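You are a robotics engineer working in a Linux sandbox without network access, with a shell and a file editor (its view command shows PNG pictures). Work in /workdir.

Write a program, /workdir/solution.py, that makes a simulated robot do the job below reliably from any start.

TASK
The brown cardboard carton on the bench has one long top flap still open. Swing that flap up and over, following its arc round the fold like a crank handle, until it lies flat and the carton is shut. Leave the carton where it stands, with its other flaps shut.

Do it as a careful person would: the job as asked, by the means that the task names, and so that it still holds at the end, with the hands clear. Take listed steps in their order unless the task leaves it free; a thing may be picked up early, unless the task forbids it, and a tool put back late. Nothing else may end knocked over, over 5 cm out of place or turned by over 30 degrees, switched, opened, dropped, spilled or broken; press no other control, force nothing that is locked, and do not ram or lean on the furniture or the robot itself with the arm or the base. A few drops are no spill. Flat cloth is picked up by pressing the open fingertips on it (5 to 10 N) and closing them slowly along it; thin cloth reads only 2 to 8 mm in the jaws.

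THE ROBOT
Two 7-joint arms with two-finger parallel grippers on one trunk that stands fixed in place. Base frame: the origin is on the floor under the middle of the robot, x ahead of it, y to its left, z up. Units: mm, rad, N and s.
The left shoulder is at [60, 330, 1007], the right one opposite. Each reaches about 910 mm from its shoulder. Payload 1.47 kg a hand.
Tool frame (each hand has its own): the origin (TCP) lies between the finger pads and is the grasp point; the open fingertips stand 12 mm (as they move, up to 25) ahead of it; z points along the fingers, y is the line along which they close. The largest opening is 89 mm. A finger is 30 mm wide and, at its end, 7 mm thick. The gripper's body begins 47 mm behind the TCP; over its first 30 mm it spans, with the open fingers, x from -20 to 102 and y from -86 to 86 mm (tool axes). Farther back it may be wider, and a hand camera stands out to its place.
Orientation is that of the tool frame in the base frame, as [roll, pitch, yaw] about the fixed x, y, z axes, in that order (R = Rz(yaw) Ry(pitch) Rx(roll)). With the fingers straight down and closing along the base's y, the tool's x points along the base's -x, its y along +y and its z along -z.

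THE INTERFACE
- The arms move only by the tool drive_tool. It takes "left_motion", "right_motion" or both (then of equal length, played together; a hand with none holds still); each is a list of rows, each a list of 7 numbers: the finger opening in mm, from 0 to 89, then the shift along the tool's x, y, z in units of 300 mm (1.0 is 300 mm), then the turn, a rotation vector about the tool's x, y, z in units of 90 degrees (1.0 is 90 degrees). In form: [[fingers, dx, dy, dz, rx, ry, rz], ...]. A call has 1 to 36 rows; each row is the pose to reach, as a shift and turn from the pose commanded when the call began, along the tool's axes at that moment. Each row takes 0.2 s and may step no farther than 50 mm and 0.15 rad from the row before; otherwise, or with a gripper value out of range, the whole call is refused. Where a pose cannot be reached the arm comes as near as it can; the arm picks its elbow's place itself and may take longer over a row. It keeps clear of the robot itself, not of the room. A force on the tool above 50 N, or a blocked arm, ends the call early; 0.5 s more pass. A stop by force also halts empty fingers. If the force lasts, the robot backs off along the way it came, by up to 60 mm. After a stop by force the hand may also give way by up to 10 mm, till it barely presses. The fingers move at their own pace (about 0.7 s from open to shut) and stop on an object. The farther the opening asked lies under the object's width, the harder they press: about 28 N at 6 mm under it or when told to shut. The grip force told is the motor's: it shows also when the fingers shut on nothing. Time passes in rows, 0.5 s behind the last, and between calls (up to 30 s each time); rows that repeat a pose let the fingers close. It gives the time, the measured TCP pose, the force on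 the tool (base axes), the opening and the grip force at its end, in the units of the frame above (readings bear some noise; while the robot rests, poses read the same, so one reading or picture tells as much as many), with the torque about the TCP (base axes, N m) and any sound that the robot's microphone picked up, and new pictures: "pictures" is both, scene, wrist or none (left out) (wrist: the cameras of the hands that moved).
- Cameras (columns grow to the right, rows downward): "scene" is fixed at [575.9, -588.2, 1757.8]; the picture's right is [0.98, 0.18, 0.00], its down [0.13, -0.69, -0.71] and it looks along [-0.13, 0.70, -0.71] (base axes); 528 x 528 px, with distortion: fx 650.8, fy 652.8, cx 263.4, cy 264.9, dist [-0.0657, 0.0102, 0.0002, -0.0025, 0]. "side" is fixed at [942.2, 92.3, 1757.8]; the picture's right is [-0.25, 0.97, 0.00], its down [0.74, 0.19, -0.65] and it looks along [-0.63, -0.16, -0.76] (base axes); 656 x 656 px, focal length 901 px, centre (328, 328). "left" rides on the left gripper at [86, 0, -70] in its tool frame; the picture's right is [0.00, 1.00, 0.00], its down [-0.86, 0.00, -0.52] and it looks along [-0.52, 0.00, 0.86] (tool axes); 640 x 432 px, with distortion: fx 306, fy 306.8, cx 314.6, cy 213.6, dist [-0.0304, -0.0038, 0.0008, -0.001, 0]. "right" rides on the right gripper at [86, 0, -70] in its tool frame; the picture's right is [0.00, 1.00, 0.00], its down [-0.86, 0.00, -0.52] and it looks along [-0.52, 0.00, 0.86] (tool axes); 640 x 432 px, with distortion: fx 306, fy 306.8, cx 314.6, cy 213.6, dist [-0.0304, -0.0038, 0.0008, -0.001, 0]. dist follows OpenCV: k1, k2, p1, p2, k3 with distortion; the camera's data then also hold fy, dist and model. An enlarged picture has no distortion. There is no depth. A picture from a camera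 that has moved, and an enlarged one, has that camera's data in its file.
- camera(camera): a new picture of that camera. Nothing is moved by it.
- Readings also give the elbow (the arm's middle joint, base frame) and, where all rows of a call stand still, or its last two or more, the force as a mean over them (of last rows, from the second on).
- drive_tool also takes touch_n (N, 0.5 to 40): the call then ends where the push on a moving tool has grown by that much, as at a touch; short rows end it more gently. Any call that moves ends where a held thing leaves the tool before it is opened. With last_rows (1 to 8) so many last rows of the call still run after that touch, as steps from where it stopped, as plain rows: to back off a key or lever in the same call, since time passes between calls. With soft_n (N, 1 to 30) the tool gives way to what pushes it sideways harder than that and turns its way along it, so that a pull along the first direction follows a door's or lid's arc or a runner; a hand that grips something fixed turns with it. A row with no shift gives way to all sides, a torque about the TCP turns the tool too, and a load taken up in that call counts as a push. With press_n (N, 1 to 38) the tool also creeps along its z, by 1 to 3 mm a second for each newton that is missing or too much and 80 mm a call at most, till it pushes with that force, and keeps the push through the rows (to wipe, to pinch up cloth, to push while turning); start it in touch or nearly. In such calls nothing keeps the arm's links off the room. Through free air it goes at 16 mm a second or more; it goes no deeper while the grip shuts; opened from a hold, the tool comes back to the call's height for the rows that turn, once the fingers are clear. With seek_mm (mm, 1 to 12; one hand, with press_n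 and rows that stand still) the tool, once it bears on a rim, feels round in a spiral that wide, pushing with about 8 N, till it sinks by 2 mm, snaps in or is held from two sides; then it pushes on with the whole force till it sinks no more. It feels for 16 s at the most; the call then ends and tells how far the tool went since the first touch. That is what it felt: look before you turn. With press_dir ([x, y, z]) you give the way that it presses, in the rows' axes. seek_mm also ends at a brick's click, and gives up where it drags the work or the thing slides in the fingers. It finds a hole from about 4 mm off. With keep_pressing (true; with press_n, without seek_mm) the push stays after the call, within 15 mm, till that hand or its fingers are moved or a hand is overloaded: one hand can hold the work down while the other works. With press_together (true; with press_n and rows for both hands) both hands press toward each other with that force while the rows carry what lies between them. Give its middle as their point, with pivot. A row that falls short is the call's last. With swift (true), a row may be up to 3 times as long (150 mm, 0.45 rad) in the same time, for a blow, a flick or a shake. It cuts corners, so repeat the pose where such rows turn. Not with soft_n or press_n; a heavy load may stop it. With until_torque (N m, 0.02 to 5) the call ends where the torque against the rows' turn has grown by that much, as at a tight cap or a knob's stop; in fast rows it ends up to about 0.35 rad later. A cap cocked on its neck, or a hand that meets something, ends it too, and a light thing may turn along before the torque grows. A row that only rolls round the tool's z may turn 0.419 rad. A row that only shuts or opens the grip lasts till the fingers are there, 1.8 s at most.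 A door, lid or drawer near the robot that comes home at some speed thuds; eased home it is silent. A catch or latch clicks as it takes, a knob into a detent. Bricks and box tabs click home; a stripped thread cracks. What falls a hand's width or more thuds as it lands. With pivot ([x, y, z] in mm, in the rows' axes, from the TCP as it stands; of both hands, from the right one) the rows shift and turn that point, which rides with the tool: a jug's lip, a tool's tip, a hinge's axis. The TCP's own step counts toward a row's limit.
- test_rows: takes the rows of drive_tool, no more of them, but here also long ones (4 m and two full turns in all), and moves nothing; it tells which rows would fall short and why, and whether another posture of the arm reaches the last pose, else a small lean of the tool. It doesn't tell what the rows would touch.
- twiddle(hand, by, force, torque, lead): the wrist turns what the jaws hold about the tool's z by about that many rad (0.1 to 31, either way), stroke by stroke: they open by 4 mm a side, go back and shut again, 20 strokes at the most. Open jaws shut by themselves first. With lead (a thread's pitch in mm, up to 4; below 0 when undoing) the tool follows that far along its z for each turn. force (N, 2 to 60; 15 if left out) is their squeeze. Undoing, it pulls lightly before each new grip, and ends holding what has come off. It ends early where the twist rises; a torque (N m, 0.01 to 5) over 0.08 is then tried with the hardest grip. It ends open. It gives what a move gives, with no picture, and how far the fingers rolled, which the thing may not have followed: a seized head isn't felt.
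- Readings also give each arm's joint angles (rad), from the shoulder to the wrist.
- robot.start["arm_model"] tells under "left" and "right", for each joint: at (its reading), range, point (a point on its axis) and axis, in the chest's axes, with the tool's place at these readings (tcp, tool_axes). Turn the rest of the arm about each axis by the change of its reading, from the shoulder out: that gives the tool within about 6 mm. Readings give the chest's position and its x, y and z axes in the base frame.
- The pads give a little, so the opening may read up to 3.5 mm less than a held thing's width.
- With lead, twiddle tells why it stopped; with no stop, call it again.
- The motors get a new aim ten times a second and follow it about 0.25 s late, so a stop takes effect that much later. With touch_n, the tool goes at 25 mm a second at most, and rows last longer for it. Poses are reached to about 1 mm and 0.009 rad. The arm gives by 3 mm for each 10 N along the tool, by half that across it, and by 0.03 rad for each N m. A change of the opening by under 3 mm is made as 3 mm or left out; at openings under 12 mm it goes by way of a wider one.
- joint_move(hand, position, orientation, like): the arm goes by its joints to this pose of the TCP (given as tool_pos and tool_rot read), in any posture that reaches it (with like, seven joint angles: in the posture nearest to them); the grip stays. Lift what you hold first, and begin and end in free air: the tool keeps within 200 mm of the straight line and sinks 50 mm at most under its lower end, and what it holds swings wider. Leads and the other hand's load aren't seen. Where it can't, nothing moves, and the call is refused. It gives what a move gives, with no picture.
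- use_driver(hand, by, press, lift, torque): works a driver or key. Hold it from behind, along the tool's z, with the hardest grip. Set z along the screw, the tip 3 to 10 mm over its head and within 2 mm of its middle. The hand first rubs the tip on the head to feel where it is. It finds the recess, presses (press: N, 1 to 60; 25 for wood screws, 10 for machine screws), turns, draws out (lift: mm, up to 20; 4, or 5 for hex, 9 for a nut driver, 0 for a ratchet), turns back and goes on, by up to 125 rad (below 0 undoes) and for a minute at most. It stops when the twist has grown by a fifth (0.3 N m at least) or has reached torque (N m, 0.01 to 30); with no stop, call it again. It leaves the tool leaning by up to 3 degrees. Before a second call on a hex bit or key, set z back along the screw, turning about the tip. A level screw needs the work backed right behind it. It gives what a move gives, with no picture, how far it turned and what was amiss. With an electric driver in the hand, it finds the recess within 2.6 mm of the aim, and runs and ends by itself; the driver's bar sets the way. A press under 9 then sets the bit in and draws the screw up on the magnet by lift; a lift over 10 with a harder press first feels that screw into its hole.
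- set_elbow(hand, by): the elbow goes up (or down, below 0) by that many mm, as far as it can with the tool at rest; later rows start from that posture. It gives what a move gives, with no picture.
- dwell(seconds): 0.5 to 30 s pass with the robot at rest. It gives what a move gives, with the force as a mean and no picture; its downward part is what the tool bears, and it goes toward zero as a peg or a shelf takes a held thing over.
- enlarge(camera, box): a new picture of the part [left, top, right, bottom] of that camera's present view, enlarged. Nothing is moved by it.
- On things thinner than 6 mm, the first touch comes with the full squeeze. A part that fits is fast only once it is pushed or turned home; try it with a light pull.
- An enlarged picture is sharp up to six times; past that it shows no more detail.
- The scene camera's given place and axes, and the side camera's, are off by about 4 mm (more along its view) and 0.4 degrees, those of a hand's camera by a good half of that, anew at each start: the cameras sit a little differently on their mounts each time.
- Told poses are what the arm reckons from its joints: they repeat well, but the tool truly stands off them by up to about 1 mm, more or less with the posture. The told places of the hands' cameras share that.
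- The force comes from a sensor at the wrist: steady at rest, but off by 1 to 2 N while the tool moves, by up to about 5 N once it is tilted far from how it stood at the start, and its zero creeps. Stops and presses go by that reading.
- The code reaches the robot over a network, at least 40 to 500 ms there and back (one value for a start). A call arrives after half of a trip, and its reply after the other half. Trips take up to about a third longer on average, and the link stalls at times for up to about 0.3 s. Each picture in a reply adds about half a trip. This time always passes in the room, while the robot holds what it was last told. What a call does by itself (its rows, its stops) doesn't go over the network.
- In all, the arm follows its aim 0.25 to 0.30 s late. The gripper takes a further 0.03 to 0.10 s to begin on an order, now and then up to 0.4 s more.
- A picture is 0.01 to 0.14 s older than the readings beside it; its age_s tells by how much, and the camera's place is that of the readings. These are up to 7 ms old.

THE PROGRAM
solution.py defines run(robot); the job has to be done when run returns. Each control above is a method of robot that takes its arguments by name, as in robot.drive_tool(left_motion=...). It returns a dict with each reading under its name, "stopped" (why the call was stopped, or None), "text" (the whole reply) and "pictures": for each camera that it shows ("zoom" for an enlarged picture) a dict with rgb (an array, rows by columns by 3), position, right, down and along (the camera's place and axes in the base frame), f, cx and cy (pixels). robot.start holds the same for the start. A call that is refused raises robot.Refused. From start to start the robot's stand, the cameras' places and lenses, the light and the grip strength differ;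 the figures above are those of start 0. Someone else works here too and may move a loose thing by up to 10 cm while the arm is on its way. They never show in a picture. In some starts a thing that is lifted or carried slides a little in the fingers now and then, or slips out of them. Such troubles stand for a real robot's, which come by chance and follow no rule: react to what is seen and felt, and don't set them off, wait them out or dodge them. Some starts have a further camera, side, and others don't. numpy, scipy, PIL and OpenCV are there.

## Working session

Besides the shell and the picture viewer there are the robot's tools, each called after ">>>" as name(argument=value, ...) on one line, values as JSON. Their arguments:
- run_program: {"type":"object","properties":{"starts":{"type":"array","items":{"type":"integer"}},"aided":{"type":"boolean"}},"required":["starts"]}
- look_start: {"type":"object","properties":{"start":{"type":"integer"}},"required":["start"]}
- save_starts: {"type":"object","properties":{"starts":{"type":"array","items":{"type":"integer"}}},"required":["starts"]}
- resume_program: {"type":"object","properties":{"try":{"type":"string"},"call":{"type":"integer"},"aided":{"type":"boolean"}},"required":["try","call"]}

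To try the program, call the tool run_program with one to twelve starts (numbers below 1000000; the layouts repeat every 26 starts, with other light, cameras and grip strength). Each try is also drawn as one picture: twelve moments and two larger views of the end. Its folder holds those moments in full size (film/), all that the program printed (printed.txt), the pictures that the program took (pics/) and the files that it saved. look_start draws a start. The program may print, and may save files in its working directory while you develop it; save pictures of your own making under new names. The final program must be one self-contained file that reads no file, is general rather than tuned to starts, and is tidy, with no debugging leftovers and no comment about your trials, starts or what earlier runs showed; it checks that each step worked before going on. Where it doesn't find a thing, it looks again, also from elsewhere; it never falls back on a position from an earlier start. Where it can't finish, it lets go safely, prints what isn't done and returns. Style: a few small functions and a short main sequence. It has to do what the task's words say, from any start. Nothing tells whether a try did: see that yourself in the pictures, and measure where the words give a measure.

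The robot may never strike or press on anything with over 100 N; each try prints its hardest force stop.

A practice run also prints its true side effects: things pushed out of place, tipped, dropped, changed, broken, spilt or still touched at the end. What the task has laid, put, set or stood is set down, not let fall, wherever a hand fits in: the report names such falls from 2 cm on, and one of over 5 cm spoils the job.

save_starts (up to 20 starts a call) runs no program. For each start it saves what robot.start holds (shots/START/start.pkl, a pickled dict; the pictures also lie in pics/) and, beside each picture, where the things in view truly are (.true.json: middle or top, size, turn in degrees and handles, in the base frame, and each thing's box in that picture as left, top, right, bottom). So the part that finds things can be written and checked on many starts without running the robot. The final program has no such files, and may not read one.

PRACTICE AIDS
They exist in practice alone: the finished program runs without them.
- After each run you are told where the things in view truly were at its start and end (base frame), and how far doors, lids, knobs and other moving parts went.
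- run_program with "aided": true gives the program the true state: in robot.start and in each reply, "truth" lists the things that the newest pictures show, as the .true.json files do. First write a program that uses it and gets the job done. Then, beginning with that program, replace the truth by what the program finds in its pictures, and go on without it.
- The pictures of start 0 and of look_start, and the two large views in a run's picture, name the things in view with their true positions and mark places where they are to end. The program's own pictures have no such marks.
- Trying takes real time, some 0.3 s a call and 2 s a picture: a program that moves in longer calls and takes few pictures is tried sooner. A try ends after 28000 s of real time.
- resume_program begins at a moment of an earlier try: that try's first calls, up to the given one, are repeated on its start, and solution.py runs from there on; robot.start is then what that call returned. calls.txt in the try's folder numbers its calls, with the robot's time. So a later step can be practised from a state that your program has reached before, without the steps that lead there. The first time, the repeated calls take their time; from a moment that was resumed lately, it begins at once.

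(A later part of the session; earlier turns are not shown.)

>>> run_program(starts=[1064,1065,48213,137905,260417,391552,503771,618040,742969,855126,907333,999871])

```text
start 1064: the program ran to its end; ended at 58 s after 32 calls; force stops 0; side effects: none; picture: runs/011_start1064/film.png
truly, at the start (base frame, mm): empty carton front flap middle [571.0, 37.0, 1071.0], turned to 55.3 degrees (shut -90.0, open 60.0); empty carton right flap middle [623.0, -183.0, 1027.0], turned to -90.0 degrees (shut -90.0, open 60.0)
truly, at the end (base frame, mm): empty carton front flap middle [658.0, -50.0, 1032.0], turned to -90.0 degrees (shut -90.0, open 60.0); empty carton right flap middle [623.0, -183.0, 1028.0], turned to -90.0 degrees (shut -90.0, open 60.0); empty carton left flap middle [791.0, -15.0, 1028.0], turned to -90.0 degrees (shut -90.0, open 60.0)
truly, parts that move: empty carton front flap turns from -90 (shut) to 60 (open) degrees: 55.3 at the start, -90 to 55.3 on the way, -90 at the end; empty carton right flap turns from -90 (shut) to 60 (open) degrees: -90 at the start, -90 to -90 on the way, -90 at the end; empty carton left flap turns from -90 (shut) to 60 (open) degrees: -90 at the start, -90 to -90 on the way, -90 at the end; empty carton back flap turns from -90 (shut) to 60 (open) degrees: -90 at the start, -90 to -90 on the way, -90 at the end; left bench drawer slides from 0 (shut) to 380 (open) mm: 0 at the start, 0 to 0 on the way, 0 at the end
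The carton is shut.

start 1065: the program ran to its end; ended at 59 s after 31 calls; force stops 0; side effects: none; picture: runs/011_start1065/film.png
truly, at the start (base frame, mm): empty carton front flap middle [571.0, 37.0, 1071.0], turned to 55.3 degrees (shut -90.0, open 60.0); empty carton right flap middle [623.0, -183.0, 1027.0], turned to -90.0 degrees (shut -90.0, open 60.0)
truly, at the end (base frame, mm): empty carton front flap middle [658.0, -50.0, 1032.0], turned to -90.0 degrees (shut -90.0, open 60.0); empty carton right flap middle [623.0, -183.0, 1028.0], turned to -90.0 degrees (shut -90.0, open 60.0); empty carton left flap middle [791.0, -15.0, 1028.0], turned to -90.0 degrees (shut -90.0, open 60.0)
truly, parts that move: empty carton front flap turns from -90 (shut) to 60 (open) degrees: 55.3 at the start, -90 to 55.3 on the way, -90 at the end; empty carton right flap turns from -90 (shut) to 60 (open) degrees: -90 at the start, -90 to -90 on the way, -90 at the end; empty carton left flap turns from -90 (shut) to 60 (open) degrees: -90 at the start, -90 to -90 on the way, -90 at the end; empty carton back flap turns from -90 (shut) to 60 (open) degrees: -90 at the start, -90 to -90 on the way, -90 at the end; left bench drawer slides from 0 (shut) to 380 (open) mm: 0 at the start, 0 to 0 on the way, 0 at the end
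The carton is shut.

start 48213: the program ran to its end; ended at 61 s after 32 calls; force stops 0; side effects: none; picture: runs/011_start48213/film.png
truly, at the start (base frame, mm): empty carton front flap middle [535.0, 2.0, 1071.0], turned to 55.3 degrees (shut -90.0, open 60.0); empty carton right flap middle [588.0, -218.0, 1027.0], turned to -90.0 degrees (shut -90.0, open 60.0)
truly, at the end (base frame, mm): empty carton front flap middle [623.0, -86.0, 1032.0], turned to -90.0 degrees (shut -90.0, open 60.0); empty carton right flap middle [588.0, -218.0, 1028.0], turned to -90.0 degrees (shut -90.0, open 60.0); empty carton left flap middle [756.0, -51.0, 1028.0], turned to -90.0 degrees (shut -90.0, open 60.0)
truly, parts that move: empty carton front flap turns from -90 (shut) to 60 (open) degrees: 55.3 at the start, -90 to 55.3 on the way, -90 at the end; empty carton right flap turns from -90 (shut) to 60 (open) degrees: -90 at the start, -90 to -90 on the way, -90 at the end; empty carton left flap turns from -90 (shut) to 60 (open) degrees: -90 at the start, -90 to -90 on the way, -90 at the end; empty carton back flap turns from -90 (shut) to 60 (open) degrees: -90 at the start, -90 to -90 on the way, -90 at the end; left bench drawer slides from 0 (shut) to 380 (open) mm: 0 at the start, 0 to 0 on the way, 0 at the end
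The carton is shut.

start 137905: the program ran to its end; ended at 57 s after 32 calls; force stops 0; side effects: none; picture: runs/011_start137905/film.png
truly, at the start (base frame, mm): empty carton front flap middle [535.0, 73.0, 1071.0], turned to 55.3 degrees (shut -90.0, open 60.0); empty carton right flap middle [588.0, -148.0, 1027.0], turned to -90.0 degrees (shut -90.0, open 60.0)
truly, at the end (base frame, mm): empty carton front flap middle [623.0, -15.0, 1032.0], turned to -90.0 degrees (shut -90.0, open 60.0); empty carton right flap middle [588.0, -148.0, 1028.0], turned to -90.0 degrees (shut -90.0, open 60.0); empty carton left flap middle [756.0, 20.0, 1028.0], turned to -90.0 degrees (shut -90.0, open 60.0)
truly, parts that move: empty carton front flap turns from -90 (shut) to 60 (open) degrees: 55.3 at the start, -90 to 55.3 on the way, -90 at the end; empty carton right flap turns from -90 (shut) to 60 (open) degrees: -90 at the start, -90 to -90 on the way, -90 at the end; empty carton left flap turns from -90 (shut) to 60 (open) degrees: -90 at the start, -90 to -90 on the way, -90 at the end; empty carton back flap turns from -90 (shut) to 60 (open) degrees: -90 at the start, -90 to -90 on the way, -90 at the end; left bench drawer slides from 0 (shut) to 380 (open) mm: 0 at the start, 0 to 0 on the way, 0 at the end
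The carton is shut.

start 260417: the program ran to its end; ended at 68 s after 32 calls; force stops 0; side effects: none; picture: runs/011_start260417/film.png
truly, at the start (base frame, mm): empty carton front flap middle [535.0, 73.0, 1071.0], turned to 55.3 degrees (shut -90.0, open 60.0); empty carton right flap middle [588.0, -148.0, 1027.0], turned to -90.0 degrees (shut -90.0, open 60.0)
truly, at the end (base frame, mm): empty carton front flap middle [623.0, -15.0, 1032.0], turned to -90.0 degrees (shut -90.0, open 60.0); empty carton right flap middle [588.0, -148.0, 1028.0], turned to -90.0 degrees (shut -90.0, open 60.0); empty carton left flap middle [756.0, 20.0, 1028.0], turned to -90.0 degrees (shut -90.0, open 60.0)
truly, parts that move: empty carton front flap turns from -90 (shut) to 60 (open) degrees: 55.3 at the start, -90 to 55.3 on the way, -90 at the end; empty carton right flap turns from -90 (shut) to 60 (open) degrees: -90 at the start, -90 to -90 on the way, -90 at the end; empty carton left flap turns from -90 (shut) to 60 (open) degrees: -90 at the start, -90 to -90 on the way, -90 at the end; empty carton back flap turns from -90 (shut) to 60 (open) degrees: -90 at the start, -90 to -90 on the way, -90 at the end; left bench drawer slides from 0 (shut) to 380 (open) mm: 0 at the start, 0 to 0 on the way, 0 at the end
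The carton is shut.

start 391552: the program ran to its end; ended at 59 s after 32 calls; force stops 0; side effects: none; picture: runs/011_start391552/film.png
truly, at the start (base frame, mm): empty carton front flap middle [535.0, 73.0, 1071.0], turned to 55.3 degrees (shut -90.0, open 60.0); empty carton right flap middle [588.0, -148.0, 1027.0], turned to -90.0 degrees (shut -90.0, open 60.0)
truly, at the end (base frame, mm): empty carton front flap middle [623.0, -15.0, 1032.0], turned to -90.0 degrees (shut -90.0, open 60.0); empty carton right flap middle [588.0, -148.0, 1028.0], turned to -90.0 degrees (shut -90.0, open 60.0); empty carton left flap middle [756.0, 20.0, 1028.0], turned to -90.0 degrees (shut -90.0, open 60.0)
truly, parts that move: empty carton front flap turns from -90 (shut) to 60 (open) degrees: 55.3 at the start, -90 to 55.3 on the way, -90 at the end; empty carton right flap turns from -90 (shut) to 60 (open) degrees: -90 at the start, -90 to -90 on the way, -90 at the end; empty carton left flap turns from -90 (shut) to 60 (open) degrees: -90 at the start, -90 to -90 on the way, -90 at the end; empty carton back flap turns from -90 (shut) to 60 (open) degrees: -90 at the start, -90 to -90 on the way, -90 at the end; left bench drawer slides from 0 (shut) to 380 (open) mm: 0 at the start, 0 to 0 on the way, 0 at the end
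The carton is shut.

start 503771: the program ran to its end; ended at 68 s after 32 calls; force stops 0; side effects: none; picture: runs/011_start503771/film.png
truly, at the start (base frame, mm): empty carton front flap middle [571.0, 37.0, 1071.0], turned to 55.3 degrees (shut -90.0, open 60.0); empty carton right flap middle [623.0, -183.0, 1027.0], turned to -90.0 degrees (shut -90.0, open 60.0)
truly, at the end (base frame, mm): empty carton front flap middle [658.0, -50.0, 1032.0], turned to -90.0 degrees (shut -90.0, open 60.0); empty carton right flap middle [623.0, -183.0, 1028.0], turned to -90.0 degrees (shut -90.0, open 60.0); empty carton left flap middle [791.0, -15.0, 1028.0], turned to -90.0 degrees (shut -90.0, open 60.0)
truly, parts that move: empty carton front flap turns from -90 (shut) to 60 (open) degrees: 55.3 at the start, -90 to 55.3 on the way, -90 at the end; empty carton right flap turns from -90 (shut) to 60 (open) degrees: -90 at the start, -90 to -90 on the way, -90 at the end; empty carton left flap turns from -90 (shut) to 60 (open) degrees: -90 at the start, -90 to -90 on the way, -90 at the end; empty carton back flap turns from -90 (shut) to 60 (open) degrees: -90 at the start, -90 to -90 on the way, -90 at the end; left bench drawer slides from 0 (shut) to 380 (open) mm: 0 at the start, 0 to 0 on the way, 0 at the end
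The carton is shut.

start 618040: the program ran to its end; ended at 60 s after 32 calls; force stops 0; side effects: none; picture: runs/011_start618040/film.png
truly, at the start (base frame, mm): empty carton front flap middle [571.0, 37.0, 1071.0], turned to 55.3 degrees (shut -90.0, open 60.0); empty carton right flap middle [623.0, -183.0, 1027.0], turned to -90.0 degrees (shut -90.0, open 60.0)
truly, at the end (base frame, mm): empty carton front flap middle [658.0, -50.0, 1032.0], turned to -90.0 degrees (shut -90.0, open 60.0); empty carton right flap middle [623.0, -183.0, 1028.0], turned to -90.0 degrees (shut -90.0, open 60.0); empty carton left flap middle [791.0, -15.0, 1028.0], turned to -90.0 degrees (shut -90.0, open 60.0)
truly, parts that move: empty carton front flap turns from -90 (shut) to 60 (open) degrees: 55.3 at the start, -90 to 55.3 on the way, -90 at the end; empty carton right flap turns from -90 (shut) to 60 (open) degrees: -90 at the start, -90 to -90 on the way, -90 at the end; empty carton left flap turns from -90 (shut) to 60 (open) degrees: -90 at the start, -90 to -90 on the way, -90 at the end; empty carton back flap turns from -90 (shut) to 60 (open) degrees: -90 at the start, -90 to -90 on the way, -90 at the end; left bench drawer slides from 0 (shut) to 380 (open) mm: 0 at the start, 0 to 0 on the way, 0 at the end
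The carton is shut.

start 742969: the program ran to its end; ended at 68 s after 31 calls; force stops 0; side effects: none; picture: runs/011_start742969/film.png
truly, at the start (base frame, mm): empty carton front flap middle [571.0, 37.0, 1071.0], turned to 55.3 degrees (shut -90.0, open 60.0); empty carton right flap middle [623.0, -183.0, 1027.0], turned to -90.0 degrees (shut -90.0, open 60.0)
truly, at the end (base frame, mm): empty carton front flap middle [658.0, -50.0, 1032.0], turned to -90.0 degrees (shut -90.0, open 60.0); empty carton right flap middle [623.0, -183.0, 1028.0], turned to -90.0 degrees (shut -90.0, open 60.0); empty carton left flap middle [791.0, -15.0, 1028.0], turned to -90.0 degrees (shut -90.0, open 60.0)
truly, parts that move: empty carton front flap turns from -90 (shut) to 60 (open) degrees: 55.3 at the start, -90 to 55.3 on the way, -90 at the end; empty carton right flap turns from -90 (shut) to 60 (open) degrees: -90 at the start, -90 to -90 on the way, -90 at the end; empty carton left flap turns from -90 (shut) to 60 (open) degrees: -90 at the start, -90 to -90 on the way, -90 at the end; empty carton back flap turns from -90 (shut) to 60 (open) degrees: -90 at the start, -90 to -90 on the way, -90 at the end; left bench drawer slides from 0 (shut) to 380 (open) mm: 0 at the start, 0 to 0 on the way, 0 at the end
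The carton is shut.

start 855126: the program ran to its end; ended at 60 s after 31 calls; force stops 0; side effects: none; picture: runs/011_start855126/film.png
truly, at the start (base frame, mm): empty carton front flap middle [535.0, 2.0, 1071.0], turned to 55.3 degrees (shut -90.0, open 60.0); empty carton right flap middle [588.0, -218.0, 1027.0], turned to -90.0 degrees (shut -90.0, open 60.0)
truly, at the end (base frame, mm): empty carton front flap middle [623.0, -86.0, 1032.0], turned to -90.0 degrees (shut -90.0, open 60.0); empty carton right flap middle [588.0, -218.0, 1028.0], turned to -90.0 degrees (shut -90.0, open 60.0); empty carton left flap middle [756.0, -51.0, 1028.0], turned to -90.0 degrees (shut -90.0, open 60.0)
truly, parts that move: empty carton front flap turns from -90 (shut) to 60 (open) degrees: 55.3 at the start, -90 to 55.3 on the way, -90 at the end; empty carton right flap turns from -90 (shut) to 60 (open) degrees: -90 at the start, -90 to -90 on the way, -90 at the end; empty carton left flap turns from -90 (shut) to 60 (open) degrees: -90 at the start, -90 to -90 on the way, -90 at the end; empty carton back flap turns from -90 (shut) to 60 (open) degrees: -90 at the start, -90 to -90 on the way, -90 at the end; left bench drawer slides from 0 (shut) to 380 (open) mm: 0 at the start, 0 to 0 on the way, 0 at the end
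The carton is shut.

start 907333: the program ran to its end; ended at 61 s after 32 calls; force stops 0; side effects: none; picture: runs/011_start907333/film.png
truly, at the start (base frame, mm): empty carton front flap middle [571.0, 37.0, 1071.0], turned to 55.3 degrees (shut -90.0, open 60.0); empty carton right flap middle [623.0, -183.0, 1027.0], turned to -90.0 degrees (shut -90.0, open 60.0)
truly, at the end (base frame, mm): empty carton front flap middle [658.0, -50.0, 1032.0], turned to -90.0 degrees (shut -90.0, open 60.0); empty carton right flap middle [623.0, -183.0, 1028.0], turned to -90.0 degrees (shut -90.0, open 60.0); empty carton left flap middle [791.0, -15.0, 1028.0], turned to -90.0 degrees (shut -90.0, open 60.0)
truly, parts that move: empty carton front flap turns from -90 (shut) to 60 (open) degrees: 55.3 at the start, -90 to 55.3 on the way, -90 at the end; empty carton right flap turns from -90 (shut) to 60 (open) degrees: -90 at the start, -90 to -90 on the way, -90 at the end; empty carton left flap turns from -90 (shut) to 60 (open) degrees: -90 at the start, -90 to -90 on the way, -90 at the end; empty carton back flap turns from -90 (shut) to 60 (open) degrees: -90 at the start, -90 to -90 on the way, -90 at the end; left bench drawer slides from 0 (shut) to 380 (open) mm: 0 at the start, 0 to 0 on the way, 0 at the end
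The carton is shut.

start 999871: the program ran to its end; ended at 58 s after 31 calls; force stops 0; side effects: none; picture: runs/011_start999871/film.png
truly, at the start (base frame, mm): empty carton front flap middle [535.0, 2.0, 1071.0], turned to 55.3 degrees (shut -90.0, open 60.0); empty carton right flap middle [588.0, -218.0, 1027.0], turned to -90.0 degrees (shut -90.0, open 60.0); empty carton back flap middle [721.0, -183.0, 1032.0], turned to -90.0 degrees (shut -90.0, open 60.0)
truly, at the end (base frame, mm): empty carton front flap middle [623.0, -86.0, 1032.0], turned to -90.0 degrees (shut -90.0, open 60.0); empty carton right flap middle [588.0, -218.0, 1028.0], turned to -90.0 degrees (shut -90.0, open 60.0); empty carton left flap middle [756.0, -51.0, 1028.0], turned to -90.0 degrees (shut -90.0, open 60.0); empty carton back flap middle [721.0, -183.0, 1032.0], turned to -90.0 degrees (shut -90.0, open 60.0)
truly, parts that move: empty carton front flap turns from -90 (shut) to 60 (open) degrees: 55.3 at the start, -90 to 55.3 on the way, -90 at the end; empty carton right flap turns from -90 (shut) to 60 (open) degrees: -90 at the start, -90 to -90 on the way, -90 at the end; empty carton back flap turns from -90 (shut) to 60 (open) degrees: -90 at the start, -90 to -90 on the way, -90 at the end; empty carton left flap turns from -90 (shut) to 60 (open) degrees: -90 at the start, -90 to -90 on the way, -90 at the end; left bench drawer slides from 0 (shut) to 380 (open) mm: 0 at the start, 0 to 0 on the way, 0 at the end
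The carton is shut.
```

```bash
cd /workdir && ls runs/009_start1051 runs/009_start1051/pics | head -50; cut -c1-220 runs/009_start1051/calls.txt; grep -l -i thud -r runs/009* runs/010* runs/011* 2>/dev/null | head
```

```text
runs/009_start1051:
calls.txt
film
film.png
pics
printed.txt
solution.py

runs/009_start1051/pics:
000_left.json
000_left.png
000_right.json
000_right.png
000_scene.json
000_scene.png
000_side.json
000_side.png
005_scene.json
005_scene.png
006_right.json
006_right.png
007_left.json
007_left.png
008_side.json
008_side.png
012_scene.json
012_scene.png
013_right.json
013_right.png
014_left.json
014_left.png
015_side.json
015_side.png
018_scene.json
018_scene.png
019_right.json
019_right.png
020_left.json
020_left.png
021_side.json
021_side.png
025_scene.json
025_scene.png
026_right.json
026_right.png
027_left.json
027_left.png
028_side.json
028_side.png
037_left.json
1 3.8 s drive_tool
2 7.0 s joint_move
3 7.9 s drive_tool
4 8.1 s camera
5 8.5 s camera
6 8.8 s camera
7 9.3 s camera
8 10.4 s test_rows
9 16.6 s drive_tool
10 16.8 s camera
11 17.2 s camera
12 17.5 s camera
13 17.9 s camera
14 23.5 s drive_tool
15 23.7 s camera
16 24.1 s camera
17 24.4 s camera
18 24.8 s camera
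19 27.4 s drive_tool
20 33.4 s drive_tool
21 33.6 s camera
22 34.0 s camera
23 34.4 s camera
24 34.7 s camera
25 42.0 s drive_tool
26 50.0 s drive_tool
27 52.0 s drive_tool
28 53.7 s drive_tool
29 55.9 s dwell
30 56.1 s camera
31 57.8 s drive_tool
32 60.2 s drive_tool
```

View /workdir/runs/011_start999871/film.png

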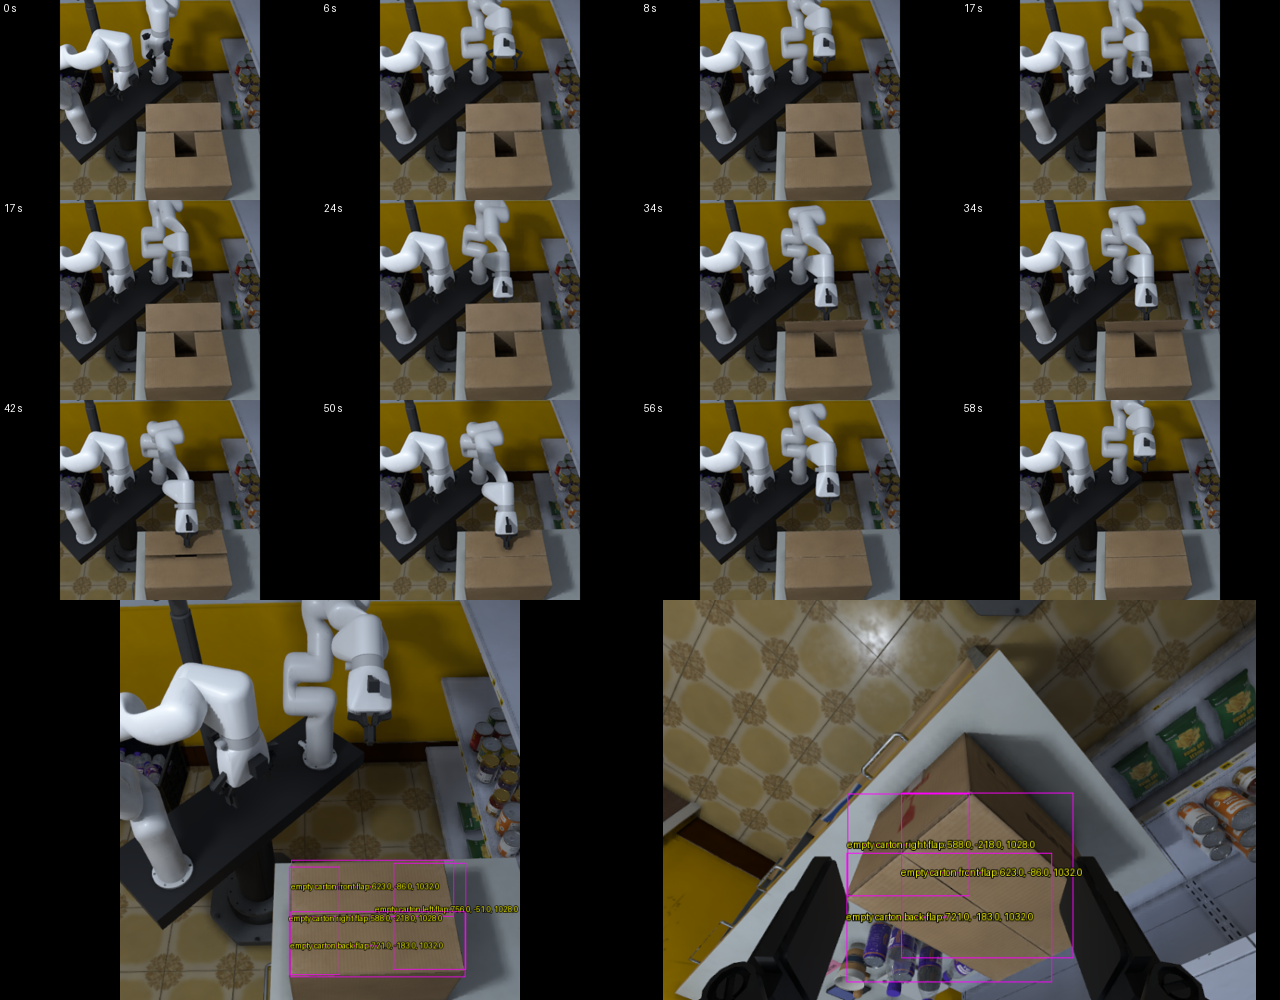

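```bash
cd /workdir && md5sum solution.py runs/011_start999871/solution.py runs/009_start1040/solution.py; grep -nE "open\(|truth|pickle|imwrite|save|_Log|_Fault" solution.py; cat runs/009_*/printed.txt runs/010_*/printed.txt runs/011_*/printed.txt | sort | uniq -c; echo "without side camera:"; for d in runs/009_* runs/010_* runs/011_*; do [ -e $d/pics/000_side.png ] || echo $d; done; echo "thuds in logged runs:"; grep -l thud runs/00[3-8]*/printed.txt
```

```text
483edf778bb7d6d70efd3ad41b2d49aa  solution.py
483edf778bb7d6d70efd3ad41b2d49aa  runs/011_start999871/solution.py
483edf778bb7d6d70efd3ad41b2d49aa  runs/009_start1040/solution.py
     36 The carton is shut.
without side camera:
thuds in logged runs:
runs/004_start0/printed.txt
runs/005_start16/printed.txt
runs/006_start15/printed.txt
runs/007_start21/printed.txt
runs/008_start4/printed.txt
```

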